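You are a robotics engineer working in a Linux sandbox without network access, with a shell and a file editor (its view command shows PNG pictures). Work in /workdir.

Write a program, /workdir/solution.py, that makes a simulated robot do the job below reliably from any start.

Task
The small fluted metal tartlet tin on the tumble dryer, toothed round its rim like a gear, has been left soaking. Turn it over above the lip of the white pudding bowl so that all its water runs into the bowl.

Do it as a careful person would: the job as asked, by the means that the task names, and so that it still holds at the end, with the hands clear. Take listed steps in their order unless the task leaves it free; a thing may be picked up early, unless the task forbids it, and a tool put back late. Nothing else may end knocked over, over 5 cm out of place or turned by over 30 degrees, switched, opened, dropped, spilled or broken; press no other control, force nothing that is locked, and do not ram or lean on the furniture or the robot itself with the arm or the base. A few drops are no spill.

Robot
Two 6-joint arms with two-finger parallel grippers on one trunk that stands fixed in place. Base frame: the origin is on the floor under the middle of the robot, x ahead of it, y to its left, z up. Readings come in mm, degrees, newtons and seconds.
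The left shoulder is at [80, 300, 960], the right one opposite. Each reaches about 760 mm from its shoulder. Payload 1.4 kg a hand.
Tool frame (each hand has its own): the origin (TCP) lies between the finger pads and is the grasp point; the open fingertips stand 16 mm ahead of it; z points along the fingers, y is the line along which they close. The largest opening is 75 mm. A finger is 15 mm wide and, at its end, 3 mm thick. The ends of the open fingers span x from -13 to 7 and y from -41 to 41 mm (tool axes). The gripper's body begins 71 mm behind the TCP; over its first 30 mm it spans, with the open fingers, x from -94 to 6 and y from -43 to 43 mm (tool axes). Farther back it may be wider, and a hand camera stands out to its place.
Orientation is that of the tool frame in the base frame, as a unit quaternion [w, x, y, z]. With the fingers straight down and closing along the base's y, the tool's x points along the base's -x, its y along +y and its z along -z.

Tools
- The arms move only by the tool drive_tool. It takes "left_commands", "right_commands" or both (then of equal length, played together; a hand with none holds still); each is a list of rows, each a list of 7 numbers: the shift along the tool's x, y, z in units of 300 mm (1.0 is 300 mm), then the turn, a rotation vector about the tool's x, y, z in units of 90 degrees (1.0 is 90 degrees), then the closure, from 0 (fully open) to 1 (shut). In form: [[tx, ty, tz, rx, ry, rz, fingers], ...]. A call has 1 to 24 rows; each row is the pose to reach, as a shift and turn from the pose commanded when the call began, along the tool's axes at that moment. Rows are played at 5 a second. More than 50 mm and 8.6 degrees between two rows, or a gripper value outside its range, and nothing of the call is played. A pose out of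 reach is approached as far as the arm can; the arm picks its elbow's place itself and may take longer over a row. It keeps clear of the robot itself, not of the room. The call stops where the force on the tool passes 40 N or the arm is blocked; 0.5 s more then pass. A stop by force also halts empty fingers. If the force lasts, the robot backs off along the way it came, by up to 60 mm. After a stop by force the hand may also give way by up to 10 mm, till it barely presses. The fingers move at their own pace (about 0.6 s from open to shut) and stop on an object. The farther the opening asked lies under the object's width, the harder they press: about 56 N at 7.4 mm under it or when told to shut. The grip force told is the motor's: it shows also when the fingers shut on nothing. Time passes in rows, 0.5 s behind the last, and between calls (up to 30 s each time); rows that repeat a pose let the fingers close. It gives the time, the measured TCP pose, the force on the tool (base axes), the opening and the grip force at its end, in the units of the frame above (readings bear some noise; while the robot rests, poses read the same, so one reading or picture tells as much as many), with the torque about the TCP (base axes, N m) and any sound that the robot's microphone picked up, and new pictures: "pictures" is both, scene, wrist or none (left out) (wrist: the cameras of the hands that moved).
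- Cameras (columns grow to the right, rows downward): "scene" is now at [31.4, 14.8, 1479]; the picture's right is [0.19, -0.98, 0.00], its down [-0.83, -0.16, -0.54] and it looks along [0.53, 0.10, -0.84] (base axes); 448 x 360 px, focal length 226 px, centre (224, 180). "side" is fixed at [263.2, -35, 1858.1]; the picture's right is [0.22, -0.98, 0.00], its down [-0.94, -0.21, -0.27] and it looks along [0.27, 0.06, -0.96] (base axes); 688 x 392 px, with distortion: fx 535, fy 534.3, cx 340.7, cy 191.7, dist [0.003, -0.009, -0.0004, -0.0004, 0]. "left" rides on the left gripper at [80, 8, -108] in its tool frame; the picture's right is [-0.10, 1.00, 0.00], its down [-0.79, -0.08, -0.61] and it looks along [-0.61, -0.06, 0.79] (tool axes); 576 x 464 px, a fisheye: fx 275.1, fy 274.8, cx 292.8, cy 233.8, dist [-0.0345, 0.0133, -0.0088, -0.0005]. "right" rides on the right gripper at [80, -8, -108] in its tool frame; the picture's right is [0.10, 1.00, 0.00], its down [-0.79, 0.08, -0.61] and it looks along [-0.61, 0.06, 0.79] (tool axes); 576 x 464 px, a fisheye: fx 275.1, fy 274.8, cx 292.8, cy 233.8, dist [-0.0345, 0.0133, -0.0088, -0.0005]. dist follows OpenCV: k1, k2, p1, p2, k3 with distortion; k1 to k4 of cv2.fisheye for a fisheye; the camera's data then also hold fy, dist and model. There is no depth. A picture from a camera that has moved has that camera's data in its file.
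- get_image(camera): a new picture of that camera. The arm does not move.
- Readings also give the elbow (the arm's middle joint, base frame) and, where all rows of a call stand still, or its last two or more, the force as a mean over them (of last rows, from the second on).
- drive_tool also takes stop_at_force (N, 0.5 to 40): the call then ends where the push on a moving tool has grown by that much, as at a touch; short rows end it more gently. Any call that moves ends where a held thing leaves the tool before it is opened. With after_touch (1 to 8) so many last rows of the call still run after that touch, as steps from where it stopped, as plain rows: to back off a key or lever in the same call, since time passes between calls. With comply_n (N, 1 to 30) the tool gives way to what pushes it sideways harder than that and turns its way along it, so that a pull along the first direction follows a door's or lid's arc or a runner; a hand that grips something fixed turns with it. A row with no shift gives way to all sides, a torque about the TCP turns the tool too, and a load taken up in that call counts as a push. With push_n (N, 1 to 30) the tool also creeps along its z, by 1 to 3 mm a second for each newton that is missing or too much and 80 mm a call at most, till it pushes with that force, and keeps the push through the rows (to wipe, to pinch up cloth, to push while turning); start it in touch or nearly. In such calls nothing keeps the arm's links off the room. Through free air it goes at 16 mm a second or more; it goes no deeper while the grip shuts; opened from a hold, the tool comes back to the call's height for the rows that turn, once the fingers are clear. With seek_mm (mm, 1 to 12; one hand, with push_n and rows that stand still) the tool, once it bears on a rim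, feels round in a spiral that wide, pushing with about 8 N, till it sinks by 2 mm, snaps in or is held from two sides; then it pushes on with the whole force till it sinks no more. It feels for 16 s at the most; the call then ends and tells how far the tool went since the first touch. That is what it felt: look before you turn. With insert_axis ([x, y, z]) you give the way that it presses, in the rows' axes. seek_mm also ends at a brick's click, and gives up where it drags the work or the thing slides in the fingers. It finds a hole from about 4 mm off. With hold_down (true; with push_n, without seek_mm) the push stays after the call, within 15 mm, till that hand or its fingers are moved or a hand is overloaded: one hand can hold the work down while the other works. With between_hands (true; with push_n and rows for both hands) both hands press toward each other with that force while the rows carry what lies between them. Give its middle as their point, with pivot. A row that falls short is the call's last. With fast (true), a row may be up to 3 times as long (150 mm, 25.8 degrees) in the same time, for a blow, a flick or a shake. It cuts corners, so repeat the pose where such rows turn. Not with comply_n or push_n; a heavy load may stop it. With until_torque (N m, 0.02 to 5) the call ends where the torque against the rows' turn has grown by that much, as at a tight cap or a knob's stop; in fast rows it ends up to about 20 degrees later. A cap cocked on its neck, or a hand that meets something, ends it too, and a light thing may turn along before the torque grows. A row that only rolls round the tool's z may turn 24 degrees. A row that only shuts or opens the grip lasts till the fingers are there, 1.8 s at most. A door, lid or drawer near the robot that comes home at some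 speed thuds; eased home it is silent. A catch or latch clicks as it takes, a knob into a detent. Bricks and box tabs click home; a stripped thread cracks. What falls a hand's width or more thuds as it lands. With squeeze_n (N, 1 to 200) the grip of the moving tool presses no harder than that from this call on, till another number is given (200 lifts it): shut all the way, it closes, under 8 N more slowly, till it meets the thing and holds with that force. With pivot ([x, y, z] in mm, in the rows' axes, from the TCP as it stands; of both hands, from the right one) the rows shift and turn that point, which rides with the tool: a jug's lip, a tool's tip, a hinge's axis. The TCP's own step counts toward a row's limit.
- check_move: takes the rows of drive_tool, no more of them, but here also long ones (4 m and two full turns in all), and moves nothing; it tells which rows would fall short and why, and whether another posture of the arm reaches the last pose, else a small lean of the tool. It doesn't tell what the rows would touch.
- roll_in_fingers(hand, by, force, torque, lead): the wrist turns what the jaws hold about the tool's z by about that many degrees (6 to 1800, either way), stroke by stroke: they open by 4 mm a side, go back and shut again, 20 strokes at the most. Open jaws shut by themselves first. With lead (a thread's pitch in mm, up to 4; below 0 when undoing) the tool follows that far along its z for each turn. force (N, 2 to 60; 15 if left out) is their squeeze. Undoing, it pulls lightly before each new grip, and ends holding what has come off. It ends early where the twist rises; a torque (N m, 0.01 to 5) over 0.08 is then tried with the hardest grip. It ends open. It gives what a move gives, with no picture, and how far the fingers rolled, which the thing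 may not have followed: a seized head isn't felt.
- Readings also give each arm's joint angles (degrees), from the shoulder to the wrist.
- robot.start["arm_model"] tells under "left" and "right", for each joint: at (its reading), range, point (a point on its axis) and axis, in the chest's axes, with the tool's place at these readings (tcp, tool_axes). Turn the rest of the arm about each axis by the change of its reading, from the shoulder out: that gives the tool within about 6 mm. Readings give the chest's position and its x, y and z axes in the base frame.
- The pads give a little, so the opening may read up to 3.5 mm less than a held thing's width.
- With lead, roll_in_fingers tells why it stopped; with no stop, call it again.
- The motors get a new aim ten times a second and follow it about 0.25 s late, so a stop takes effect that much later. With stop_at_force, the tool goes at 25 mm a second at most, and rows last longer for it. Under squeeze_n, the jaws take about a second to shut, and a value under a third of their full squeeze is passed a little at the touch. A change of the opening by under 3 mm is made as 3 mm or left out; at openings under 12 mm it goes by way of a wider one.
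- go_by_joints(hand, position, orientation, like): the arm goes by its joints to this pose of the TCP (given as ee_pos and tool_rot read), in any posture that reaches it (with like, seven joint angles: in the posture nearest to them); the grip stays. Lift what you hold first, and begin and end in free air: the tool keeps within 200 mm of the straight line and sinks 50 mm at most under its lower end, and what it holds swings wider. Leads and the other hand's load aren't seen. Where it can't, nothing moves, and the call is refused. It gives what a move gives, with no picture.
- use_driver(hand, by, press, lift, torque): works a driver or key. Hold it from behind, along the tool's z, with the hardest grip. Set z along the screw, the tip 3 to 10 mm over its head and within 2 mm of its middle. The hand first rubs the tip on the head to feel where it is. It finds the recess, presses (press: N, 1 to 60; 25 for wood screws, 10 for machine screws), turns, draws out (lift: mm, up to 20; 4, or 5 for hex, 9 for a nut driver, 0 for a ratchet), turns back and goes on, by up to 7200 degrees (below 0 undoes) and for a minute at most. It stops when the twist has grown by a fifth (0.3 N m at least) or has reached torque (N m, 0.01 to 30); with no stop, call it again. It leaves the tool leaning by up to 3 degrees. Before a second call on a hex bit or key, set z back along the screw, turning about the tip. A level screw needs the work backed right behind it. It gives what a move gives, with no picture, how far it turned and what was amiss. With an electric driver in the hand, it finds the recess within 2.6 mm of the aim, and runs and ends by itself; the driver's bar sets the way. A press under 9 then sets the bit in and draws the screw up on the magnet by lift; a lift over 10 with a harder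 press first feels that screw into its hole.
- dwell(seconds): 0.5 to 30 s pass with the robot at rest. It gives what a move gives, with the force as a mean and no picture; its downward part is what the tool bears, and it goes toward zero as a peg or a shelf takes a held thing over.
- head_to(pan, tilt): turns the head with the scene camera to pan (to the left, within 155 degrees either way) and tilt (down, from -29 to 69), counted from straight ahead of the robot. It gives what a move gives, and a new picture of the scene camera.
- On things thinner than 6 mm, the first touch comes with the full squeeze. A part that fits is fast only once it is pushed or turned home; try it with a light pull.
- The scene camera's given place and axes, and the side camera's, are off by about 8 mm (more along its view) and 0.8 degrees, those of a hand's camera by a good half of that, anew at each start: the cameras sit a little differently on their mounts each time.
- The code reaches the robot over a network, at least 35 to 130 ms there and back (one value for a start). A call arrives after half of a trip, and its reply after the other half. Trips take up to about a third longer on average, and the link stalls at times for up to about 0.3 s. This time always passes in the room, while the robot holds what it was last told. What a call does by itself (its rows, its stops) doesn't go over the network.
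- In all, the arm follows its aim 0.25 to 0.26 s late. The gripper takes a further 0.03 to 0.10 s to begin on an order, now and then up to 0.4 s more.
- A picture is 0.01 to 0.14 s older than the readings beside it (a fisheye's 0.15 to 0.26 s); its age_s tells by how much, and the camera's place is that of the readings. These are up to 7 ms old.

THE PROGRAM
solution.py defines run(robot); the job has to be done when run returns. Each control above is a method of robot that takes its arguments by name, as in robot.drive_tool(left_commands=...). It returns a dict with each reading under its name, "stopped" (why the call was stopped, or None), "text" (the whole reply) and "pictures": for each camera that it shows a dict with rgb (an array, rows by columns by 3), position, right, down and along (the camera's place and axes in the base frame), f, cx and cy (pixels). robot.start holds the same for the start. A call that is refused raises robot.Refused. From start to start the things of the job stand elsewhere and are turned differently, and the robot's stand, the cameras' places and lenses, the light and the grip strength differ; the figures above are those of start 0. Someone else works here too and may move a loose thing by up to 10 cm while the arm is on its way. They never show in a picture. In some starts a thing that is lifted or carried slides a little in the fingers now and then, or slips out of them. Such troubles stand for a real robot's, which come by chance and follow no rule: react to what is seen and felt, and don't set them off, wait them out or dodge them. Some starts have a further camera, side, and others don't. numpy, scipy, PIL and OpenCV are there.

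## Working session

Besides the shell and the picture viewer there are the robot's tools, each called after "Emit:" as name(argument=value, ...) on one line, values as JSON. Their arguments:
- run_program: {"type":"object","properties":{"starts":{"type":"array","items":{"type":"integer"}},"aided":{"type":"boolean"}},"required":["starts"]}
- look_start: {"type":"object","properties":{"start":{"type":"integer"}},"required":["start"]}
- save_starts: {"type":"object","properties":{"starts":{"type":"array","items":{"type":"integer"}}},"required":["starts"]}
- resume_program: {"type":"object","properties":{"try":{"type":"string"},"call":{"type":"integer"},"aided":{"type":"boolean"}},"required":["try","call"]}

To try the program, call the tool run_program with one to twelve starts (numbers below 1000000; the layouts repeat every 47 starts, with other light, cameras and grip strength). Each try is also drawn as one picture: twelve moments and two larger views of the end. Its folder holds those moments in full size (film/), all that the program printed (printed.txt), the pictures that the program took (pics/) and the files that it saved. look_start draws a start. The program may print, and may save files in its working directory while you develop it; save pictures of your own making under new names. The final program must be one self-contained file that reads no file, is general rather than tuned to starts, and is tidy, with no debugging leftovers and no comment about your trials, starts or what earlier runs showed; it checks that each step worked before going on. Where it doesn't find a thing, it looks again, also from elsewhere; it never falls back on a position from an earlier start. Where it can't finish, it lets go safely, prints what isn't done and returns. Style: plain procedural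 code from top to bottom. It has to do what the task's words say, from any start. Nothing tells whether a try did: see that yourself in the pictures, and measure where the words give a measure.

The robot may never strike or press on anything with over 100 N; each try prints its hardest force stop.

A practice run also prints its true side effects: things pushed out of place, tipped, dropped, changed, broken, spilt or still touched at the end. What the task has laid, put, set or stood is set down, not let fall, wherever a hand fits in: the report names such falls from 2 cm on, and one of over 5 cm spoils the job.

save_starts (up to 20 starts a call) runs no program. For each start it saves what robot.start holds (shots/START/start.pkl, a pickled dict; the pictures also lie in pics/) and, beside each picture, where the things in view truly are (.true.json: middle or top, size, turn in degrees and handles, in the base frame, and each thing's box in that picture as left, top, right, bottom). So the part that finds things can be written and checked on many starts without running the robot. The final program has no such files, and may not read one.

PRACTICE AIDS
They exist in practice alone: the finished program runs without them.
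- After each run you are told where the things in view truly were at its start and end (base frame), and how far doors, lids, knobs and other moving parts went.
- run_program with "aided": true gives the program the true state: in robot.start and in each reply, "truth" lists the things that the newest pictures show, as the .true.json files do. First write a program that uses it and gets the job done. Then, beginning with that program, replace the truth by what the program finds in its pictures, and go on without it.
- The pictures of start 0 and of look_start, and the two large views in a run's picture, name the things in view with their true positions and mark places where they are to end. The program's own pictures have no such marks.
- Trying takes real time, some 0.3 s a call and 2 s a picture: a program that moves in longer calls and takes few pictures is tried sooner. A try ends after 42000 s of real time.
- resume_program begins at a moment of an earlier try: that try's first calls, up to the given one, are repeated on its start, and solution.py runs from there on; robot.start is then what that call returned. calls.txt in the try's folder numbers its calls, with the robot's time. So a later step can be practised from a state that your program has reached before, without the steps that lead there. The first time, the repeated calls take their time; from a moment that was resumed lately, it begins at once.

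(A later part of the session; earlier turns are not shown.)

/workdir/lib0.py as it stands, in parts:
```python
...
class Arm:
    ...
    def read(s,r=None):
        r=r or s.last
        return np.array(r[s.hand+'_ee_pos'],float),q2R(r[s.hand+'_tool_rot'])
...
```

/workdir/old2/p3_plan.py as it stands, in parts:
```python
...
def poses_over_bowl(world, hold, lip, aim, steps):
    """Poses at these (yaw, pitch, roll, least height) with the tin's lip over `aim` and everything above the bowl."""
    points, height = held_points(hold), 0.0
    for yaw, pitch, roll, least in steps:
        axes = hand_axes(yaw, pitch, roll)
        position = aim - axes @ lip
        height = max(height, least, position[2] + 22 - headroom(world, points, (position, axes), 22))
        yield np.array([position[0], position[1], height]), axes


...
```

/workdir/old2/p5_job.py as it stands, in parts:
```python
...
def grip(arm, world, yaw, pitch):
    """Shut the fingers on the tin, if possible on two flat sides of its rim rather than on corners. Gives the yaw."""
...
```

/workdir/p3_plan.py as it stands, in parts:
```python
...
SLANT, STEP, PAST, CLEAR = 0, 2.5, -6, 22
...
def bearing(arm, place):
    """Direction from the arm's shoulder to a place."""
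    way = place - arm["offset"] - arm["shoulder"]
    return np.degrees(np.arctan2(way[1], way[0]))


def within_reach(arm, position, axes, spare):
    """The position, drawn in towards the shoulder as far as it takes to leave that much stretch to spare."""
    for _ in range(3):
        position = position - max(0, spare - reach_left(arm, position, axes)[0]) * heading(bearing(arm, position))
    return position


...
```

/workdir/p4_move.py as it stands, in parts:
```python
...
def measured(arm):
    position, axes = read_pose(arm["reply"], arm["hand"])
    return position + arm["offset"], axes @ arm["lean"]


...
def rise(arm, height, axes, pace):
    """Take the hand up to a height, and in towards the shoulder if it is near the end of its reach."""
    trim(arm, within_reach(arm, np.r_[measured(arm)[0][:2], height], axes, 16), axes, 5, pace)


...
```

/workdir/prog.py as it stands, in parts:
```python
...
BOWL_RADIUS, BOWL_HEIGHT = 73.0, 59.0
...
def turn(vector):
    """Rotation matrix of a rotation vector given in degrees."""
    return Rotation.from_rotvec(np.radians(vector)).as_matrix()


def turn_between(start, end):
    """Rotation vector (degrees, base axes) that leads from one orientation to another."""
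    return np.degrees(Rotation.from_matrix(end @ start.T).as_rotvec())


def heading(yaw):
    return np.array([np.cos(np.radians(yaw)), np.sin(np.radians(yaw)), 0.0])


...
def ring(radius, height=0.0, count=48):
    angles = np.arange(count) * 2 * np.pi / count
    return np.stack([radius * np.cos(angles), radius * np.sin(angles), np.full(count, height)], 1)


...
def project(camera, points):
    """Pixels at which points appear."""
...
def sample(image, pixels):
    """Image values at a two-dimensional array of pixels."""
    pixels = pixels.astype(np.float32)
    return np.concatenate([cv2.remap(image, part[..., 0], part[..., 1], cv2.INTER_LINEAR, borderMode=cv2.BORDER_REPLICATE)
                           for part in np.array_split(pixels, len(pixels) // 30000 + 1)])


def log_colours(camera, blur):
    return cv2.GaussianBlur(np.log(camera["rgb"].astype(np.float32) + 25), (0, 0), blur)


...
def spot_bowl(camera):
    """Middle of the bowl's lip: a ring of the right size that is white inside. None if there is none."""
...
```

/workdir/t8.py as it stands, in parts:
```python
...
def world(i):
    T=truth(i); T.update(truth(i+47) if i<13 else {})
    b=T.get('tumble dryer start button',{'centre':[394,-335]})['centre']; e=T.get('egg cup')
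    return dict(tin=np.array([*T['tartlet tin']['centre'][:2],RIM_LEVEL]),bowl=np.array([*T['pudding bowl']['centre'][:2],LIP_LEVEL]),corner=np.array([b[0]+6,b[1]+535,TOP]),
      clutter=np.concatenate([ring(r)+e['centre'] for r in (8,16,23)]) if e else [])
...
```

```bash
cd /workdir && cat p3_plan.py p4_move.py
```

```text
# ---------------------------------------------------------------- planning

JOINT_LOW = np.array([-118.0, -88.0, -88.0, -88.0, -88.0, -118.0])
JOINT_HIGH = np.array([118.0, 118.0, 161.0, 88.0, 88.0, 118.0])
UPPER_ARM, FOREARM = 264.0, 252.2
WALL_SLOPE, WALL_RADIUS = np.radians(24), 29.0
PINCH_OPENING = 24.0
# A grip is (yaw, pitch, side): the fingers pinch the tin's wall, and the tin lies to their left (1) or right (-1).
# For each pitch: its cost, and how far down the wall the TCP goes. Flat pitches reach farther but need the front edge.
PINCHES = {45: (0, 3), 40: (8, 2.5), 35: (25, 2), 27: (50, 0.5), 20: (90, -1)}
SECOND_GRIP_COST = 70
SLANT, STEP, PAST, CLEAR = 0, 2.5, -6, 22
# Stations on the way to a grip: how far up the wall's slope, and how far back.
STATIONS = ((115, 50), (55, 20), (16, 0))


def reach_left(arm, position, axes):
    """Millimetres of stretch and degrees of joint travel that the arm has to spare at a pose."""
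    axes = axes @ arm["lean"].T
    wrist = position - arm["offset"] - axes @ [44.0, 0.0, 166.3] - arm["shoulder"]
    yaw = np.degrees(np.arctan2(wrist[1], wrist[0]))
    pitch, swing, roll = Rotation.from_matrix(hand_axes(yaw, 0).T @ axes).as_euler("YXZ", degrees=True)
    out = np.hypot(wrist[0], wrist[1]) - 20 - 74 * np.cos(np.radians(pitch))
    up = wrist[2] + 74 * np.sin(np.radians(pitch))
    stretch = np.hypot(out, up)
    side = np.clip(stretch, 60, UPPER_ARM + FOREARM - 0.01)
    bend = 180 - np.degrees(np.arccos((UPPER_ARM ** 2 + FOREARM ** 2 - side ** 2) / (2 * UPPER_ARM * FOREARM)))
    rise = np.degrees(np.arctan2(up, out) + np.arccos((UPPER_ARM ** 2 + side ** 2 - FOREARM ** 2) / (2 * UPPER_ARM * side)))
    joints = np.array([yaw, 90 - rise, bend, pitch + rise - bend - 13.75, swing, roll])
    return UPPER_ARM + FOREARM - stretch, np.minimum(joints - JOINT_LOW, JOINT_HIGH - joints).min()


def reachable(arm, poses, spare):
    return all(np.all(np.array(reach_left(arm, *pose)) > [spare, 3]) for pose in poses)


def bearing(arm, place):
    """Direction from the arm's shoulder to a place."""
    way = place - arm["offset"] - arm["shoulder"]
    return np.degrees(np.arctan2(way[1], way[0]))


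def within_reach(arm, position, axes, spare):
    """The position, drawn in towards the shoulder as far as it takes to leave that much stretch to spare."""
    for _ in range(3):
        position = position - max(0, spare - reach_left(arm, position, axes)[0]) * heading(bearing(arm, position))
    return position


def hand_points(gap):
    """Points over the fingers, the gripper's body, the wrist and the camera, in the tool frame."""
    inner = gap / 2
    parts = [grid([-5, 7], [inner, inner + 4], [0, 14]), grid([-26, -10, 7], [inner, inner + 9], [-14]),
             grid([-38, -15, 7], [inner, inner + 16], [-34]), grid([-62, -40, -16, 7], [0, 25, inner + 24], [-55, -72]),
             grid([-94, -70, -44, -20, 6], [0, 22, 43], [-72, -101]), grid([-80, -44, -8], [0, 36], [-130, -160, -190]),
             grid([-90, -44, 2], [0, 45], [-230, -280]), grid([30, 52, 73], [0, 20], [-116, -132]),
             grid([89], [0, 20], [-104]), grid([101], [0, 20], [-120])]
    return np.concatenate([part * [1, side, 1] for part in parts for side in (1, -1)])


def held_points(hold):
    """Points over the shut hand and the tin in it, in the tool frame."""
    return np.r_[hand_points(2), TIN_SHAPE[::3] @ hold[1].T + hold[0]]


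def headroom(world, points, pose, berth):
    """How far the points, riding with the tool, stay above the top and what stands within `berth` of them."""
    points = points @ pose[1].T + pose[0]
    levels = np.where(points[:, 0] > world["corner"][0] - berth - 15, TOP, TOP - 200)
    if len(world["clutter"]):
        levels[cKDTree(world["clutter"][:, :2]).query(points[:, :2])[0] < berth] = TOP + CLUTTER_HEIGHT
    levels[np.hypot(*(points - world["bowl"]).T[:2]) < BOWL_RADIUS + berth] = world["bowl"][2]
    return (points[:, 2] - levels).min()


def up_the_wall(axes):
    """The steepest way up between the fingers."""
    way = UP - axes[2, 1] * axes[:, 1]
    return way / np.linalg.norm(way)


def grip_pose(tin, grip, up=0.0, back=0.0):
    """Pose that pinches a tin with its rim's middle at `tin`, or one that stands up and back from it."""
    yaw, pitch, side = grip
    axes = hand_axes(yaw, pitch, side * np.degrees(np.arcsin(np.sin(WALL_SLOPE) / np.cos(np.radians(pitch)))))
    outward = -side * axes[:, 1] * [1, 1, 0] / np.cos(WALL_SLOPE)
    return tin + WALL_RADIUS * outward + (up - PINCHES[pitch][1]) * up_the_wall(axes) - back * heading(yaw), axes


def best_grip(world, arm, tin, pitch, side, shun=None):
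    """Cost and grip for the best way to come at a tin there. The cost is infinite if there is none.

    With `shun`, a yaw at which the fingers met one of the wall's six corners, only yaws between corners count.
    """
    best = (np.inf, None)
    points = hand_points(PINCH_OPENING)
    for swing in sorted(range(-60, 61, 5), key=abs):
        cost, grip = PINCHES[pitch][0] + abs(swing) * 0.4, (bearing(arm, tin) + swing - 10 * side, pitch, side)
        if cost > best[0]:
            break
        if shun is not None and abs((grip[0] - shun) % 60 - 30) > 9:
            continue
        way = [grip_pose(tin, grip, *station) for station in ((0, 0), *STATIONS)]
        cost += next((extra for spare, extra in ((16, 0), (10, 15), (4, 40), (-5, 200), (-20, 400)) if reachable(arm, way, spare)), np.inf)
        if cost < best[0]:
            cost += next((extra for berth, extra in ((30, 0), (20, 15), (12, 40))
                          if all(headroom(world, points, pose, berth) > 0 for pose in way)), np.inf)
        if cost < best[0]:
            best = cost, grip
    return best


def planned_hold(pitch, side):
    """Pose of the tin in the tool frame after a grip as planned."""
    position, axes = grip_pose(np.zeros(3), (0, pitch, side))
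    return -axes.T @ position, axes.T


def tilt_of(hold, axes):
    return np.degrees(np.arccos(np.clip((axes @ hold[1])[2, 2], -1, 1)))


def poses_over_bowl(world, hold, lip, aim, steps):
    """Poses at these (yaw, pitch, roll, least height) with the tin's lip over `aim` and everything above the bowl."""
    points, height = held_points(hold), 0.0
    for yaw, pitch, roll, least in steps:
        axes = hand_axes(yaw, pitch, roll)
        position = aim - axes @ lip
        height = max(height, least, position[2] + CLEAR - headroom(world, points, (position, axes), 22))
        yield np.array([position[0], position[1], height]), axes


def plan_tipping(world, arm, hold):
    """Cost, lip, aim and steps that tip the tin away from the fingers, as near to the bowl's middle as the arm reaches."""
    centre, up = hold[0], hold[1][:, 2]
    side = np.sign(centre[1])
    away = turn(SLANT * side * up) @ (centre - (centre @ up) * up)
    away /= np.linalg.norm(away)
    lip = centre + TIN_RADIUS * away
    tilts = np.radians(np.arange(0, 86, STEP))[:, None]
    x, y, z = (np.cos(tilts) * up - np.sin(tilts) * away).T
    yaw = bearing(arm, world["bowl"])
    steps = np.c_[np.full(len(x), yaw - 20 * side), np.degrees(np.arcsin(-z)), np.degrees(np.arctan2(y, -x)), np.zeros(len(x))]
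    for cost, short, spare in ((0, 0, 20), (6, 8, 16), (15, 14, 10), (35, 20, 5), (80, 28, 5), (150, 36, 4), (300, 44, 3)):
        aim = world["bowl"] - short * heading(yaw) + PAST * heading(yaw + 90 * side)
        if reachable(arm, poses_over_bowl(world, hold, lip, aim, steps[::3]), spare):
            return cost, lip, aim, steps
    return np.inf, None, None, None


def plan_turning_over(world, arm, lip, aim, last):
    """Steps that go on from the last one of the tipping and turn the tin as far over as the wrist allows."""
    endings = grid(range(-60, 61, 20), range(-35, 16, 5), range(108, 165, 6)) * [1, 1, np.sign(last[2])] + [last[0], 0, 0]
    endings = [np.r_[ending, last[3] + rise] for ending in endings for rise in (0, 70, 140)]
    endings.sort(key=lambda end: abs(end[0] - last[0]) / 10 + end[3] / 20 - min(tilt_of(arm["hold"], hand_axes(*end[:3])), 135))
    for ending in endings:
        steps = last + (ending - last) * np.linspace(0, 1, 25)[1:, None] ** [1, 1, 1.5, 0.7]
        if all(reachable(arm, poses_over_bowl(world, arm["hold"], lip, aim, part), 4) for part in (steps[-1:], steps)):
            return steps
    return np.empty((0, 4))


def plan_pour(world, arm):
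    """Poses that tip the water out and then turn the tin over. None if the bowl is too far."""
    _, lip, aim, steps = plan_tipping(world, arm, arm["hold"])
    if steps is None:
        return None
    height = list(poses_over_bowl(world, arm["hold"], lip, aim, steps))[-1][0][2]
    steps = np.r_[steps, plan_turning_over(world, arm, lip, aim, np.r_[steps[-1, :3], height])]
    return list(poses_over_bowl(world, arm["hold"], lip, aim, steps))


def plan_move(world, arms):
    """The arm and grip to take the tin with, and where to stand it for a second grip (or None to pour at once).

    None if there is no way.
    """
    ways = [(arm, pitch, side) for arm in arms for pitch in PINCHES for side in (1, -1)]
    firsts = [(*best_grip(world, arm, world["tin"], pitch, side), arm) for arm, pitch, side in ways]
    pours = [plan_tipping(world, arm, planned_hold(pitch, side))[0] if pitch < arm["too_steep"] else np.inf for arm, pitch, side in ways]
    best = min(((cost + pour_cost, arm, grip, None) for (cost, grip, arm), pour_cost in zip(firsts, pours)), key=lambda plan: plan[0])
    cost, grip, arm = min(firsts, key=lambda first: first[0])
    for place in world["corner"] + grid([55, 110], np.arange(-460, -79, 30), [TIN_HEIGHT]):
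        moving = cost + SECOND_GRIP_COST + np.linalg.norm(place - world["tin"]) / 40
        if moving < best[0] and headroom(world, TIN_SHAPE, (place, np.eye(3)), 35) > -1:
            moving += best_grip(world, arm, place, *grip[1:])[0] - PINCHES[grip[1]][0]
            for (other, pitch, side), pour_cost in zip(ways, pours):
                if moving + pour_cost + PINCHES[pitch][0] < best[0]:
                    total = moving + pour_cost + best_grip(world, other, place, pitch, side)[0]
                    best = min(best, (total, arm, grip, place), key=lambda plan: plan[0])
    note("plan", best[0], best[1]["hand"], *best[2:])
    return best[1:] if best[0] < np.inf else None


# ---------------------------------------------------------------- moving an arm

SQUEEZE = 56


def read_pose(reply, hand):
    w, x, y, z = reply[hand + "_tool_rot"]
    return np.array(reply[hand + "_ee_pos"], float), Rotation.from_quat([x, y, z, w]).as_matrix()


def new_arm(robot, hand):
    """What is known of one arm. `offset` and `lean` lead from its readings to where its hand truly is."""
    position, axes = read_pose(robot.start, hand)
    return {"robot": robot, "hand": hand, "shoulder": np.array([60.0, 300.0 * SIDE[hand], 960.0]), "reply": robot.start,
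            "command": (position, axes), "closure": 0.0, "hold": None, "offset": np.zeros(3), "lean": np.eye(3), "leans": [],
            "too_steep": 90, "camera": moved_camera(robot.start["pictures"][hand], -axes.T @ position, axes.T)}


def measured(arm):
    position, axes = read_pose(arm["reply"], arm["hand"])
    return position + arm["offset"], axes @ arm["lean"]


def commanded(arm):
    return arm["command"][0] + arm["offset"], arm["command"][1] @ arm["lean"]


def finger_gap(arm):
    return arm["reply"][arm["hand"] + "_finger_gap"]


def gripping(arm):
    return arm["closure"] == 1 and 0.7 < finger_gap(arm) < 15


def drive(arm, poses, **options):
    """Play up to 24 poses, short of full stretch, where the arm sways. Raises RuntimeError on a stop or when the tin is lost."""
    start, start_axes = arm["command"]
    rows = []
    for position, axes in poses:
        command = within_reach(arm, position, axes, 2.5) - arm["offset"], axes @ arm["lean"].T
        rows.append([*start_axes.T @ (command[0] - start) / 300, *start_axes.T @ turn_between(start_axes, command[1]) / 90, arm["closure"]])
    try:
        arm["reply"] = arm["robot"].drive_tool(**{arm["hand"] + "_commands": np.array(rows).tolist()}, **options)
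    except arm["robot"].Refused as refusal:
        raise RuntimeError(f"a move was refused: {refusal}")
    arm["command"] = read_pose(arm["reply"], arm["hand"]) if arm["reply"]["stopped"] else command
    if arm["hold"] is not None and not gripping(arm):
        arm["hold"] = None
        raise RuntimeError("the tin slipped out of the fingers")
    if arm["reply"]["stopped"]:
        raise RuntimeError(f"a move was stopped: {arm['reply']['stopped']}")


def glide(arm, position, axes, pace):
    """Command a straight move that starts and ends softly, at a mean of `pace` mm a row."""
    start, start_axes = commanded(arm)
    spin = turn_between(start_axes, axes)
    rows = int(max(1, np.ceil(np.linalg.norm(position - start) / pace), np.ceil(np.linalg.norm(spin) / min(5, pace / 4))))
    calls = -(-rows // 24)
    for call in range(calls):
        eased = (1 - np.cos(np.linspace(0, np.pi, -(-rows // calls) + 1)[1:])) / 2
        drive(arm, [(start + share * (position - start), turn(share * spin) @ start_axes) for share in (call + eased) / calls])


def led(arm, position, axes):
    """The command for a pose that keeps the present lead over the soft, sticking joints, within bounds."""
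    (now, now_axes), (aim, aim_axes) = measured(arm), commanded(arm)
    spin = turn_between(now_axes, aim_axes)
    return position + np.clip(aim - now, -22, 22), turn(spin * min(1, 9 / (np.linalg.norm(spin) + 1e-9))) @ axes


def trim(arm, position, axes, tolerance, pace=8):
    """Bring the measured pose to a nearby pose, or as near to it as the arm reaches."""
    position = within_reach(arm, position, axes, 3)
    for _ in range(5):
        now, now_axes = measured(arm)
        if abs(position - now).max() < tolerance and np.linalg.norm(turn_between(now_axes, axes)) < tolerance * 0.7:
            break
        glide(arm, *led(arm, position, axes), pace)


def travel(arm, position, axes, pace, tolerance=4):
    glide(arm, position, axes, pace)
    trim(arm, position, axes, tolerance)


def work_fingers(arm, opening):
    arm["closure"] = 1 - opening / 75
    drive(arm, [commanded(arm)] * (4 if opening else 8), squeeze_n=SQUEEZE)


def rise(arm, height, axes, pace):
    """Take the hand up to a height, and in towards the shoulder if it is near the end of its reach."""
    trim(arm, within_reach(arm, np.r_[measured(arm)[0][:2], height], axes, 16), axes, 5, pace)


def park(arm):
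    """Lift the empty hand clear and take it to the side, out of the head camera's way."""
    position, axes = measured(arm)
    if position[2] < 985:
        rise(arm, 1000, axes, 20)
    glide(arm, np.array([400.0, 400.0 * SIDE[arm["hand"]], 1060.0]), hand_axes(10 * SIDE[arm["hand"]], 45), 30)


def hand_picture(arm):
    """A new picture of the hand camera, with the camera's pose in the tool frame."""
    return dict(arm["camera"], rgb=arm["robot"].get_image(camera=arm["hand"])["pictures"][arm["hand"]]["rgb"])


def correct_mount(arm):
    """Correct the hand camera's place by where the open fingers appear. True if they did."""
    seen = fit_mount(hand_picture(arm))
    if seen:
        arm["camera"] = moved_camera(arm["camera"], -seen[1].T @ seen[0], seen[1].T)
    return seen is not None


def sight(arm, look, centre, axes, span):
    """Pose of the tin's rim or the bowl's lip near a guess, by the hand camera. None if it isn't there."""
    picture = hand_picture(arm)
    in_front = finger_shapes(finger_gap(arm))
    if look is BOWL_LOOK:
        in_front.append(TIN_SHAPE @ arm["hold"][1].T + arm["hold"][0])
    centre, axes, share = locate(moved_camera(picture, *measured(arm)), look, centre, axes, span, cover(picture, in_front))
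    return (centre, axes) if share > 0.62 else None


def align(arm, seen, tin):
    """Correct the arm's readings so that the tin, as its camera saw it, lies at `tin` and stands level."""
    position, axes = measured(arm)
    upright = turn(np.degrees(np.cross(seen[1][:, 2], UP)))
    arm["leans"].append(turn_between(np.eye(3), arm["lean"] @ axes.T @ upright @ axes))
    arm["lean"] = turn(np.median(arm["leans"], 0))
    arm["offset"] = arm["offset"] + tin - position - measured(arm)[1] @ axes.T @ (seen[0] - position)
```

```bash
cd /workdir && cat p5_job.py dev.py
```

```text
# ---------------------------------------------------------------- the steps of the job

def look_round(robot):
    """Survey the top, turning the head to other views if the things don't show."""
    for pan, tilt in ((-3, 48), (-15, 55), (10, 42)):
        world = survey(robot.head_to(pan=pan, tilt=tilt)["pictures"]["scene"])
        if world:
            return world
    return None


def confirm_tin(arm, world, grip):
    """Look at the tin from above and correct the arm's readings by it. False if the survey has to be made again."""
    position, axes = grip_pose(world["tin"], (grip[0], 40, grip[2]), *STATIONS[0])
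    travel(arm, within_reach(arm, position, axes, 16), axes, 25)
    seen = sight(arm, TIN_LOOK, world["tin"], np.eye(3), 70)
    arm["leans"] = []
    if seen is None:
        arm.update(offset=np.zeros(3), lean=np.eye(3))
        return False
    align(arm, seen, world["tin"])
    return np.hypot(*(seen[0] - world["tin"])[:2]) < 18


def approach(arm, tin, grip):
    """Lower one finger into the tin and the other outside its wall, looking again at each station."""
    work_fingers(arm, PINCH_OPENING)
    travel(arm, *grip_pose(tin, grip, *STATIONS[0]), 20, 6)
    for up, back in STATIONS[1:]:
        trim(arm, *grip_pose(tin, grip, up, back), 2)
        seen = sight(arm, TIN_LOOK, tin, np.eye(3), 50 if back else 30)
        if seen is None or np.linalg.norm(seen[0] - tin) > 16:
            raise RuntimeError("the tin isn't where it was seen")
        align(arm, seen, tin)
    trim(arm, *grip_pose(tin, grip, *STATIONS[-1]), 2.5)
    trim(arm, *grip_pose(tin, grip), 1.5, 5)
    miss = turn([0, 0, -grip[0]]) @ (measured(arm)[0] - grip_pose(tin, grip)[0])
    note("miss", miss)
    if np.any(abs(miss) > [12, 7, 6]):
        raise RuntimeError("the fingers didn't get round the tin's wall")


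def check_hold(arm):
    """Measure how the tin lies in the fingers. True if they still have enough of its wall between them."""
    position, axes = measured(arm)
    centre, pose = position + axes @ arm["hold"][0], axes @ arm["hold"][1]
    seen = sight(arm, TIN_LOOK, centre, pose, 30)
    if seen:
        swung = np.linalg.norm(turn_between(pose, seen[1])) > 5
        arm["hold"] = axes.T @ (seen[0] - position), axes.T @ (seen[1] if swung else pose)
    depth = arm["hold"][0] @ arm["hold"][1][:, 2]
    note("hold", np.array([np.linalg.norm(arm["hold"][0]), depth]), "tilt", tilt_of(arm["hold"], axes), finger_gap(arm))
    return depth > -7


def let_go(arm):
    """Open the fingers and draw them up out of the tin."""
    arm["hold"] = None
    work_fingers(arm, PINCH_OPENING)
    position, axes = measured(arm)
    glide(arm, *led(arm, position + 70 * up_the_wall(axes) - 10 * heading(facing(axes)[0]), axes), 10)


def pinch(arm, world, grip):
    """Shut the fingers on the tin's wall, if possible on a flat of it rather than on a corner. Gives the grip."""
    for tries_left in (2, 1, 0):
        approach(arm, world["tin"], grip)
        work_fingers(arm, 0)
        if not gripping(arm):
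            raise RuntimeError("the fingers shut beside the tin's wall")
        cost, other_grip = best_grip(world, arm, world["tin"], *grip[1:], shun=grip[0])
        note("grip", finger_gap(arm), cost, other_grip)
        if finger_gap(arm) < 3.5 or not tries_left or cost > 220:
            break
        let_go(arm)
        grip = other_grip
    position, axes = measured(arm)
    arm["hold"] = planned_hold(*grip[1:])[0], axes.T
    return grip


def level_pose(arm, place, yaw):
    """Pose that holds the tin level with its rim's middle at a place."""
    x, y, z = arm["hold"][1][:, 2]
    axes = hand_axes(yaw, np.degrees(np.arcsin(-z)), np.degrees(np.arctan2(y, -x)))
    return place - axes @ arm["hold"][0], axes


def carry(arm, world, place, yaw, watchful):
    """Take the tin, level, to a place: up till all things are cleared, across, and down.

    Each stage makes up for how the tin then lies in the fingers. If `watchful`, a poor hold raises RuntimeError.
    """
    for stage in ("up", "across", "down"):
        if not check_hold(arm) and watchful:
            raise RuntimeError("the tin has slid to the fingertips")
        start, start_axes = measured(arm)
        start_axes = level_pose(arm, start, facing(start_axes)[0])[1]
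        position, axes = level_pose(arm, place, yaw)
        spin, points = turn_between(start_axes, axes), held_points(arm["hold"])
        way = [(np.r_[(start + share * (position - start))[:2], 0], turn(share * spin) @ start_axes) for share in np.linspace(0, 1, 25)]
        height = max(position[2], *(30 - headroom(world, points, pose, 30) for pose in way))
        if stage == "down":
            trim(arm, position, axes, 3)
        elif height > start[2] + 10 or tilt_of(arm["hold"], measured(arm)[1]) > 5:
            rise(arm, max(height, start[2]), start_axes, 10)
        if stage == "across":
            travel(arm, within_reach(arm, np.r_[position[:2], height], axes, 8), axes, 12)


def set_down(arm, world, place, yaw):
    """Lower the tin till the top takes it, and let go."""
    place = place - np.clip(22 - reach_left(arm, *level_pose(arm, place, yaw))[0], 0, 35) * heading(yaw)
    carry(arm, world, place + 40 * UP, yaw, False)
    check_hold(arm)
    position, axes = level_pose(arm, place, yaw)
    glide(arm, *led(arm, position + 18 * UP, axes), 6)
    heights = [measured(arm)[0][2]]
    while len(heights) < 4 or heights[-4] - heights[-1] > 3 or heights[-1] > position[2] + 12:
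        if len(heights) > 20:
            raise RuntimeError("the tin didn't come to rest on the top")
        aim, aim_axes = commanded(arm)
        drive(arm, [(aim - 3 * UP, aim_axes)])
        heights.append(measured(arm)[0][2])
    note("down", np.array(heights) - position[2])
    aim, aim_axes = commanded(arm)
    drive(arm, [(aim + 8 * UP, aim_axes)])
    let_go(arm)


def measure_bowl(arm, world, span):
    """Measure the bowl's lip with the hand camera. True if it is within `span` of where it was thought to be."""
    seen = sight(arm, BOWL_LOOK, world["bowl"], np.eye(3), span)
    if seen is None or np.linalg.norm(seen[0] - world["bowl"]) > span:
        return False
    world["bowl"] = seen[0]
    return True


def pour_poses(arm, world, pitch):
    """The poses of the pour, for the tin as it now lies in the fingers."""
    if not check_hold(arm):
        raise RuntimeError("the tin has slid to the fingertips")
    poses = plan_pour(world, arm)
    if poses is None:
        arm["too_steep"] = pitch
        raise RuntimeError("the bowl is out of reach with this grip")
    return poses


def reach_bowl(arm, world, pitch):
    """Find the bowl from a little way off, go over it and make sure that it is still there. Gives the poses of the pour."""
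    for stand_off in (110, 150, 120):
        yaw = bearing(arm, world["bowl"])
        place = world["bowl"] - stand_off * heading(yaw)
        place[2] = 0
        yaw -= 20 * np.sign(arm["hold"][0][1])
        position, axes = level_pose(arm, place, yaw)
        place[2] = LIP_LEVEL + 45 - position[2] - (held_points(arm["hold"]) @ axes[2]).min()
        carry(arm, world, place, yaw, True)
        if measure_bowl(arm, world, 135):
            position, axes = pour_poses(arm, world, pitch)[0]
            carry(arm, world, position + axes @ arm["hold"][0], facing(axes)[0], True)
            if measure_bowl(arm, world, 25):
                poses = pour_poses(arm, world, pitch)
                trim(arm, *poses[0], 3)
                return poses
    raise RuntimeError("the bowl isn't where it was seen")


def pour(arm, world, poses):
    """Tip the tin slowly over the bowl, turn it over, let it drain and turn it back."""
    for first in range(1, len(poses), 6):
        drive(arm, [led(arm, *pose) for pose in poses[first:first + 6]])
    trim(arm, *poses[-1], 5)
    arm["robot"].dwell(seconds=2)
    world["emptied"] = tilt_of(arm["hold"], measured(arm)[1]) > 80
    note("tilt", tilt_of(arm["hold"], measured(arm)[1]), tilt_of(arm["hold"], poses[-1][1]))
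    back = poses[::-1]
    for first in range(1, len(back), 20):
        drive(arm, [(position + 10 * UP, axes) for position, axes in back[first:first + 20]])


def handle_tin(arms, arm, world, grip):
    """Pick the tin up and either empty it and stand it back, or stand it where a second grip reaches the bowl."""
    plan = confirm_tin(arm, world, grip) and plan_move(world, arms)
    if not plan or plan[0] is not arm:
        return
    _, grip, relay = plan
    yaw, pitch, side = pinch(arm, world, grip)
    if not check_hold(arm):
        raise RuntimeError("the fingers have too little of the tin's wall")
    position, axes = measured(arm)
    rise(arm, position[2] + 30, axes, 5)
    if relay is None:
        pour(arm, world, reach_bowl(arm, world, pitch))
        set_down(arm, world, world["tin"], yaw)
    else:
        set_down(arm, world, relay, best_grip(world, arm, relay, pitch, side)[1][0])


def withdraw(arm, world, yaw):
    """Stand the tin back if it is still held, open the fingers if they are shut, and park the hand."""
    for _ in range(3):
        try:
            if arm["hold"] is not None:
                set_down(arm, world, world["tin"], yaw)
            elif arm["closure"] == 1:
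                let_go(arm)
            park(arm)
            return
        except RuntimeError as trouble:
            print("Trouble:", trouble)


def run(robot):
    arms = [new_arm(robot, hand) for hand in SIDE]
    for arm in arms:
        park(arm)
        correct_mount(arm)
    for _ in range(12):
        world = look_round(robot)
        plan = world and plan_move(world, arms)
        if not plan:
            break
        arm, grip, _ = plan
        try:
            handle_tin(arms, arm, world, grip)
        except RuntimeError as trouble:
            print("Trouble:", trouble)
        withdraw(arm, world, grip[0])
        if world.get("emptied"):
            note("marks", hand_picture(arm) is None)
            print("Done." if look_round(robot) else "The tin is emptied, but it isn't seen standing on the dryer.")
            return
    print("Not done")


# ---- development wrapper
import pickle as _pk, sys as _sys, time as _time, traceback as _tb
np.set_printoptions(precision=1, suppress=True, linewidth=200)
_LOG = []; _NOW = [0.0]; _TXT = open("notes.txt", "w")
def note(*a):
    print("%.0f" % _NOW[0], *[np.round(x, 2) if isinstance(x, (float, np.floating)) else x for x in a], file=_TXT, flush=True)
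class _Spy:
    def __init__(s, r): s.r = r; s.start = r.start; s.Refused = r.Refused; _LOG.append(("start", [], {}, r.start))
    def __getattr__(s, n):
        f = getattr(s.r, n)
        def g(**k):
            st = [fr.name for fr in _tb.extract_stack()[:-1] if fr.name in _NAMES]
            out = f(**k); _NOW[0] = out.get("time", _NOW[0]); _LOG.append((n, st, k, out))
            for l in out["text"].split("\n"):
                if any(w in l.lower() for w in ("sound", "short", "heard", "microph")): note("TEXT", l[:200])
            if out.get("stopped"): note("STOPPED", st, out["stopped"])
            return out
        return g
_NAMES = [k for k, v in list(globals().items()) if callable(v) and getattr(v, "__module__", "") == __name__ and k not in ("run", "note")]
_locate, _run, _survey, _align = locate, run, survey, align
def locate(camera, shape, centre, axes, span, hidden):
    out = _locate(camera, shape, centre, axes, span, hidden)
    st = [fr.name for fr in _tb.extract_stack()[:-1] if fr.name in _NAMES]
    _LOG.append(("locate", st, dict(camera=camera, lip=shape is BOWL_LOOK, centre=centre, axes=axes, span=span, hidden=hidden > 0), out))
    note("see", st[-2] if len(st) > 1 else "", "lip" if shape is BOWL_LOOK else "tin", "d", out[0] - centre, "turn", turn_between(axes, out[1]), out[2])
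    return out
def survey(camera):
    w = _survey(camera)
    note("survey", w and (w["tin"][:2], w["bowl"][:2], w["corner"][:2], len(w["clutter"])))
    return w
def run(robot):
    try:
        spy = _Spy(robot); _run(spy)
        if "side" in robot.start["pictures"]: spy.get_image(camera="side")
    finally:
        note("end"); _pk.dump(_LOG, open("log.pkl", "wb"))
_drive = drive
def drive(arm, poses, **o):
    if _PICS and "pour" in [fr.name for fr in _tb.extract_stack()]: o["pictures"] = "wrist"
    return _drive(arm, poses, **o)
_PICS = True
```

```bash
cd /workdir && mkdir -p old3 && cp p*.py dev.py old3/ && python - <<'EOF'
import re
def sub(f, a, b):
    s = open(f).read()
    assert s.count(a) == 1, (f, a, s.count(a))
    open(f, "w").write(s.replace(a, b))

# ---- planning
sub("p3_plan.py", "SLANT, STEP, PAST, CLEAR = 0, 2.5, -6, 22\n", "")
sub("p3_plan.py", """STATIONS = ((115, 50), (55, 20), (16, 0))
""", """STATIONS = ((115, 50), (55, 20), (16, 0))
# The water leaves over the rim across from the fingers and this far round towards the front, tipped by so much a row.
LIP_SLANT, TILT_STEP = 30, 4
# Ways to reach the bowl: their cost, how far short of its middle the water falls, and the stretch that is left.
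POUR_REACHES = ((0, 0, 20), (6, 8, 16), (15, 14, 10), (35, 20, 5), (80, 28, 5), (150, 36, 4), (300, 44, 3), (500, 52, 2))
""")
sub("p3_plan.py", """    levels[np.hypot(*(points - world["bowl"]).T[:2]) < BOWL_RADIUS + berth] = world["bowl"][2]
""", """    from_bowl = np.hypot(*(points - world["bowl"]).T[:2])
    levels[from_bowl < BOWL_RADIUS + berth] = world["bowl"][2]
    levels[from_bowl < BOWL_RADIUS - berth] = world["bowl"][2] - 8
""")
sub("p3_plan.py", "    best = (np.inf, None)\n", "    best = np.inf, (bearing(arm, tin), pitch, side)\n")
sub("p3_plan.py", """        if shun is not None and abs((grip[0] - shun) % 60 - 30) > 9:
            continue
""", """        off_flat = 0 if shun is None else abs(abs(grip[0] - shun) - 30)
        if off_flat > 11:
            continue
        cost += 4 * off_flat
""")
sub("p3_plan.py", "position[2] + CLEAR - headroom", "position[2] + 22 - headroom")
sub("p3_plan.py", "turn(SLANT * side * up)", "turn(LIP_SLANT * side * up)")
sub("p3_plan.py", "np.arange(0, 86, STEP)", "np.arange(0, 86, TILT_STEP)")
sub("p3_plan.py", "in ((0, 0, 20), (6, 8, 16), (15, 14, 10), (35, 20, 5), (80, 28, 5), (150, 36, 4), (300, 44, 3)):", "in POUR_REACHES:")
sub("p3_plan.py", "+ PAST * heading(yaw + 90 * side)", "+ (8 - short / 4) * heading(yaw + 90 * side)")
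sub("p3_plan.py", "steps[::3]), spare)", "steps[::3]), spare)")

# ---- moving
sub("p4_move.py", '''    """Play up to 24 poses, short of full stretch, where the arm sways. Raises RuntimeError on a stop or when the tin is lost."""
    start, start_axes = arm["command"]
    rows = []
    for position, axes in poses:
        command = within_reach(arm, position, axes, 2.5) - arm["offset"], axes @ arm["lean"].T
        rows.append([*start_axes.T @ (command[0] - start) / 300, *start_axes.T @ turn_between(start_axes, command[1]) / 90, arm["closure"]])
    try:
        arm["reply"] = arm["robot"].drive_tool(**{arm["hand"] + "_commands": np.array(rows).tolist()}, **options)
''', '''    """Play poses in one call, short of full stretch, where the arm sways. Raises RuntimeError on a stop or a lost tin."""
    start, start_axes = arm["command"]
    moves = [np.zeros(6)]
    for position, axes in poses:
        command = within_reach(arm, position, axes, 2.5) - arm["offset"], axes @ arm["lean"].T
        move = np.r_[(command[0] - start) @ start_axes, turn_between(start_axes, command[1]) @ start_axes]
        parts = 1 + int(np.max(np.linalg.norm((move - moves[-1]).reshape(2, 3), axis=1) / ROW_LIMITS))
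        moves.extend(np.linspace(moves[-1], move, parts + 1)[1:])
    rows = [[*(move / np.repeat([300, 90], 3)).tolist(), arm["closure"]] for move in moves[1:]]
    try:
        arm["reply"] = arm["robot"].drive_tool(**{arm["hand"] + "_commands": rows}, **options)
''')
sub("p4_move.py", "SQUEEZE = 56\n", "SQUEEZE = 56\nROW_LIMITS = (49.5, 8.5)\n")
sub("p4_move.py", '''    """Lift the empty hand clear and take it to the side, out of the head camera's way."""
    position, axes = measured(arm)
    if position[2] < 985:
        rise(arm, 1000, axes, 20)
''', '''    """Lift the empty hand clear, open it and take it to the side, out of the head camera's way."""
    position, axes = measured(arm)
    if position[2] < 985:
        rise(arm, 1000, axes, 20)
    arm["closure"] = 0.0
''')
sub("p4_move.py", '''    """Correct the hand camera's place by where the open fingers appear. True if they did."""''', '''    """Correct the hand camera's place by where the open fingers appear, if they show clearly."""''')
sub("p4_move.py", "    return seen is not None\n", "")
sub("p4_move.py", "share > 0.62", "share > 0.56")
EOF
cat t8.py; ls; ls tries 2>/dev/null | tail -5; cat sm.py
```

```text
for f in ('p1_geom','p2_see','p2b_scene','p2c_wrist','p3_plan'): exec(open(f+'.py').read())
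import time,lib0
from rect import truth
N=[]
def note(*a): N.append(a)
np.set_printoptions(precision=0,suppress=True)
arms=[dict(hand=h,shoulder=np.array([60.,300*s,960]),offset=np.zeros(3),lean=np.eye(3),too_steep=90) for h,s in SIDE.items()]
def world(i):
    T=truth(i); T.update(truth(i+47) if i<13 else {})
    b=T.get('tumble dryer start button',{'centre':[394,-335]})['centre']; e=T.get('egg cup')
    return dict(tin=np.array([*T['tartlet tin']['centre'][:2],RIM_LEVEL]),bowl=np.array([*T['pudding bowl']['centre'][:2],LIP_LEVEL]),corner=np.array([b[0]+6,b[1]+535,TOP]),
      clutter=np.concatenate([ring(r)+e['centre'] for r in (8,16,23)]) if e else [])
if __name__=='__main__':
  for i in range(47):
    w=world(i); t=time.time()
    p=plan_move(w,arms)
    if p is None: print(i,'NO PLAN',w['tin'],w['bowl']); continue
    def f(p): return f"{p[0]['hand'][0]} sw{p[1][0]-bearing(p[0],w['tin']):.0f} p{p[1][1]} s{p[1][2]}"
    s=f"{i} c{N[-1][1]:.0f} "+f(p)
    if p[2] is not None:
        w['tin']=p[2]; p=plan_move(w,arms); s+=f" RELAY {(w['tin']-w['corner'])[:2]} {f(p)} {'' if p[2] is None else 'AGAIN'}"
    h=planned_hold(*p[1][1:]); p[0]['hold']=h; path=plan_pour(w,p[0])
    print(s,'pour%d'%plan_tipping(w,p[0],h)[0],'z%.0f'%path[-1][0][2],'sw%.0f'%(facing(path[-1][1])[0]-facing(path[0][1])[0]),'tilt%.0f'%tilt_of(h,path[-1][1]),'%.0fs'%(time.time()-t),end=' | ')
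__pycache__
build.sh
cam.py
cands.pkl
data.py
dev.py
e1.py
e2.py
e3.py
e4.py
e5.py
e6.py
e7.py
e8.py
e9.py
fit.py
kin.py
lib0.py
mk_tins.py
mont.py
old
old2
old3
ov.py
p1_geom.py
p2_see.py
p2b_scene.py
p2c_wrist.py
p3_plan.py
p4_move.py
p5_job.py
pics
prog.py
reach.py
rect.py
runs
shots
sm.py
solution.py
start0
t1.py
t10.py
t11.py
t12.py
t13.py
t14.py
t15.py
t16.py
t17.py
t18.py
t19.py
t2.py
t20.py
t21.py
t22.py
t23.py
t24.py
t25.py
t26.py
t27.py
t28.py
t29.py
t3.py
t30.py
t31.py
t32.py
t33.py
t4.py
t5.py
t6.py
t7.py
t8.py
t9.py
tab.py
tins.pkl
tins_new.pkl
tins_side.pkl
tips.py
tl.py
v
xp.sh
# one-line summary per run: python sm.py 019
import pickle,sys,glob,numpy as np
from lib0 import *
for d in sorted(glob.glob('runs/'+sys.argv[1]+'*')):
    N=[l.split(None,1) for l in open(d+'/notes.txt') if ' ' in l]; out=[]; last=None
    for t,l in N:
        w=l.split(); nums=l.replace('[',' ').replace(']',' ').split()
        if w[0]=='grip': out.append(f"@{t} G{w[1]}")
        if w[0]=='hold':
            v=np.array([float(x) for x in (nums[1],nums[2],nums[4],nums[5])])
            if last is None or np.any(abs(v-last)>[3,2.5,4,0.25]): out.append("h(%.0f,%.0f,t%.0f,%.1f)"%tuple(v)); last=v
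        if w[0]=='grip': last=None
        if w[0]=='tilt': out.append('T%.0f'%float(w[1]))
        if w[0]=='down': out.append('D'+nums[-1])
        if w[0]=='see' and float(w[-1])<0.7: out.append('LOW:'+w[1]+w[-1])
        if w[0] in('STOPPED','TEXT'): out.append(f'@{t} '+l.strip()[-60:])
    print(d[5:],' '.join(out))
```

```bash
cd /workdir && ls runs | tr '\n' ' ' | cut -c1-1500; echo; cat > t34.py <<'EOF'
# pool in the bowl as the head camera sees it, before and after
for f in ('p1_geom','p2_see','p2b_scene'): exec(open(f+'.py').read())
import pickle,glob,sys
from PIL import Image
np.set_printoptions(precision=3,suppress=True,linewidth=200)
tiles=[]
for d in sorted(glob.glob('runs/0*')):
    try: L=pickle.load(open(d+'/log.pkl','rb'))
    except Exception: continue
    H=[e[3]['pictures']['scene'] for e in L if e[0]=='head_to']
    if len(H)<2 or not any('pour' in e[1] for e in L): continue
    row=[]
    for cam in (H[0],H[-1]):
        b=spot_bowl(cam)
        if b is None: row.append(None); continue
        p=project(cam,b[None])[0].round().astype(int)
        im=np.pad(cam['rgb'],((30,30),(30,30),(0,0)))[p[1]:p[1]+60,p[0]:p[0]+60]
        row.append((cam,b,im))
    if None in row: print(d,'no bowl'); continue
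    tiles.append((d,row))
pickle.dump([(d,[(c,b) for c,b,_ in r]) for d,r in tiles],open('pools.pkl','wb'))
print(len(tiles))
T=[np.concatenate([r[0][2],r[1][2]],1) for d,r in tiles[-30:]]
while len(T)%5: T.append(T[0]*0)
M=np.concatenate([np.concatenate(T[i:i+5],1) for i in range(0,len(T),5)],0)
Image.fromarray(M).resize((M.shape[1]*2,M.shape[0]*2),Image.BICUBIC).save('v/m.png')
EOF
python t34.py
```

```text
004_start0 005_start0 006_start1 006_start3 006_start4 006_start5 006_start7 006_start8 007_start42 007_start54 007_start58 007_start9 008_start0 009_start2 009_start38 009_start40 009_start42 009_start9 010_start42 011_start42 012_start42 013_start38 013_start42 014_start0 014_start7 015_start12 015_start2 015_start9 016_start103 016_start104 016_start105 016_start107 016_start108 016_start109 016_start110 016_start111 016_start112 016_start113 016_start114 016_start115 017_start108 018_start108 019_start103 019_start108 019_start114 019_start115 019_start116 019_start117 019_start118 019_start119 020_start108 021_start103 021_start114 021_start115 022_start108 022_start167 022_start168 022_start169 022_start170 022_start171 022_start172 022_start173 023_start114 024_start167 025_start167 026_start167 027_start167 028_start167 029_start167 030_start167 031_start167 032_start167 033_start167 

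runs/009_start38 no bowl
runs/022_start167 no bowl
36
```

View /workdir/v/m.png

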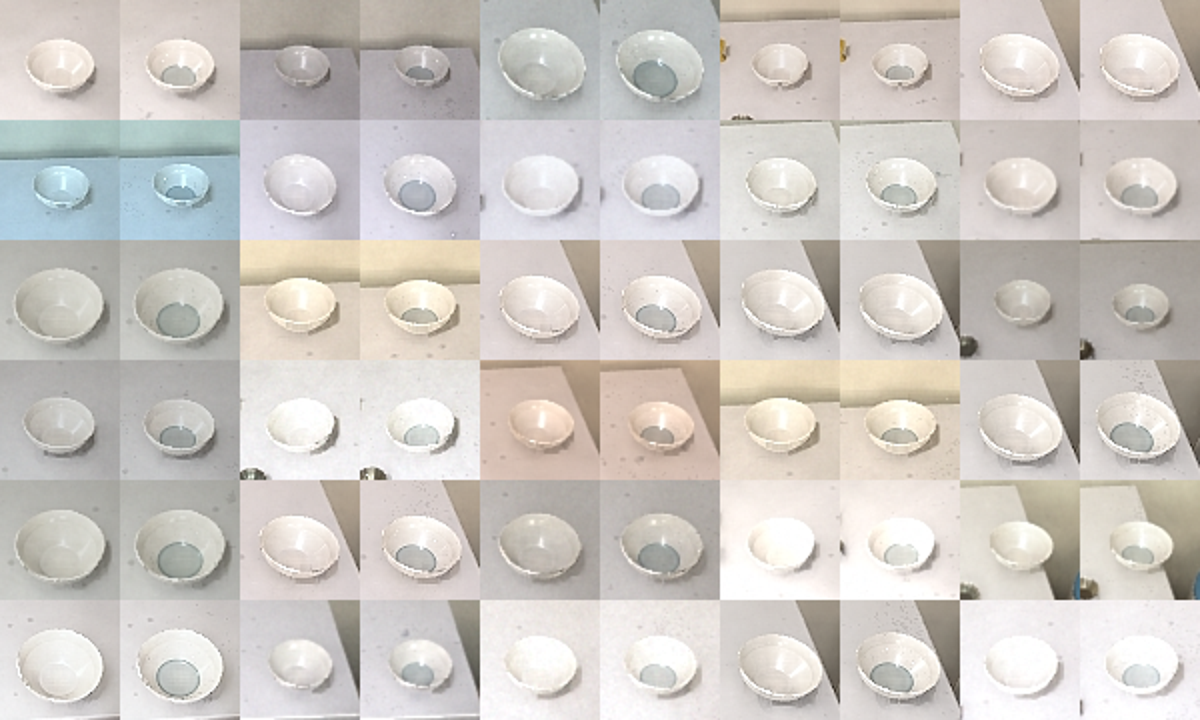

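```bash
cd /workdir && cat > t35.py <<'EOF'
for f in ('p1_geom','p2_see','p2b_scene'): exec(open(f+'.py').read())
import pickle
np.set_printoptions(precision=3,suppress=True,linewidth=200)
def m(cam,b):
    col=log_colours(cam,0.5)
    pts=np.concatenate([ring(r) for r in range(6,62,5)])+b
    v=sample(col,project(cam,pts)[None])[0]
    t=v[:,2]-v[:,0]
    return np.percentile(t,90)-np.median(t), np.percentile(v[:,0],60)-np.percentile(v[:,0],10)
for d,r in pickle.load(open('pools.pkl','rb')):
    print(d[5:],np.array(m(*r[0])),np.array(m(*r[1])), np.array(m(r[1][0],r[0][1]+[12,12,0])))
EOF
python t35.py; cat t10.py | head -30
```

```text
009_start2 [0.033 0.068] [0.036 0.066] [0.027 0.073]
009_start40 [0.041 0.087] [0.04  0.079] [0.033 0.087]
009_start42 [0.04 0.11] [0.037 0.105] [0.027 0.119]
013_start42 [0.039 0.108] [0.041 0.101] [0.029 0.109]
014_start7 [0.002 0.021] [0.002 0.021] [0.002 0.036]
015_start12 [0.037 0.123] [0.04  0.269] [0.043 0.255]
015_start2 [0.034 0.065] [0.035 0.213] [0.032 0.179]
016_start104 [0.021 0.09 ] [0.035 0.235] [0.027 0.145]
016_start105 [0.014 0.097] [0.052 0.267] [0.05  0.252]
016_start107 [0.03  0.076] [0.025 0.18 ] [0.024 0.14 ]
016_start108 [0.038 0.073] [0.038 0.073] [0.033 0.079]
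016_start109 [0.014 0.106] [0.055 0.273] [0.02  0.157]
016_start110 [0.01  0.081] [0.051 0.214] [0.058 0.216]
016_start111 [0.011 0.056] [0.025 0.188] [0.023 0.165]
016_start112 [0.031 0.06 ] [0.022 0.21 ] [0.026 0.199]
016_start113 [0.024 0.097] [0.029 0.224] [0.029 0.193]
016_start115 [0.012 0.099] [0.036 0.208] [0.032 0.179]
019_start103 [0.086 0.075] [0.067 0.22 ] [0.063 0.179]
019_start108 [0.039 0.074] [0.031 0.212] [0.033 0.205]
019_start114 [0.037 0.102] [0.034 0.097] [0.03  0.094]
019_start116 [0.037 0.089] [0.036 0.227] [0.038 0.202]
019_start117 [0.018 0.077] [0.031 0.225] [0.033 0.192]
019_start118 [0.007 0.039] [0.012 0.151] [0.01  0.111]
019_start119 [0.106 0.107] [0.092 0.266] [0.069 0.245]
021_start103 [0.087 0.074] [0.068 0.212] [0.064 0.178]
021_start114 [0.032 0.097] [0.039 0.25 ] [0.039 0.217]
021_start115 [0.012 0.092] [0.039 0.208] [0.037 0.178]
022_start108 [0.038 0.073] [0.032 0.211] [0.033 0.206]
022_start168 [0.02  0.072] [0.059 0.24 ] [0.057 0.222]
022_start169 [0.004 0.004] [0.003 0.105] [0.008 0.095]
022_start170 [0.045 0.072] [0.032 0.204] [0.031 0.166]
022_start171 [0.012 0.056] [0.024 0.174] [0.026 0.153]
022_start172 [0.016 0.086] [0.049 0.232] [0.051 0.225]
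022_start173 [0.009 0.029] [0.006 0.152] [0.008 0.143]
023_start114 [0.032 0.097] [0.038 0.25 ] [0.038 0.217]
024_start167 [0.003 0.015] [0.019 0.113] [0.016 0.093]
# in-hand pose of the tin (truth, in reading tool frame) while gripping
import pickle,sys,glob,numpy as np
from lib0 import *
np.set_printoptions(precision=0,suppress=True,linewidth=200)
for d in sorted(glob.glob('runs/'+sys.argv[1]+'*')):
    L=pickle.load(open(d+'/log.pkl','rb')); print(d); last=None; out=[]
    for n,st,k,r in L:
        if n!='drive_tool': continue
        h='right' if 'right_commands' in k else 'left'
        T=thing(r,'tartlet tin')
        if k[h+'_commands'][-1][6]<1 or not T: last=None; continue
        m,M=np.array(r[h+'_ee_pos']),q2R(r[h+'_tool_rot']); v=M.T@(np.array(T['centre'])-m); g=r[h+'_finger_gap']
        if last is None or np.linalg.norm(v-last[0])>3 or abs(g-last[1])>0.5:
            out.append('%.0f%s %s %s g%.1f t%d'%(r['time'],h[0],st[0][:5],v,g,T['tilt'])); last=(v,g)
    print(' | '.join(out))
```

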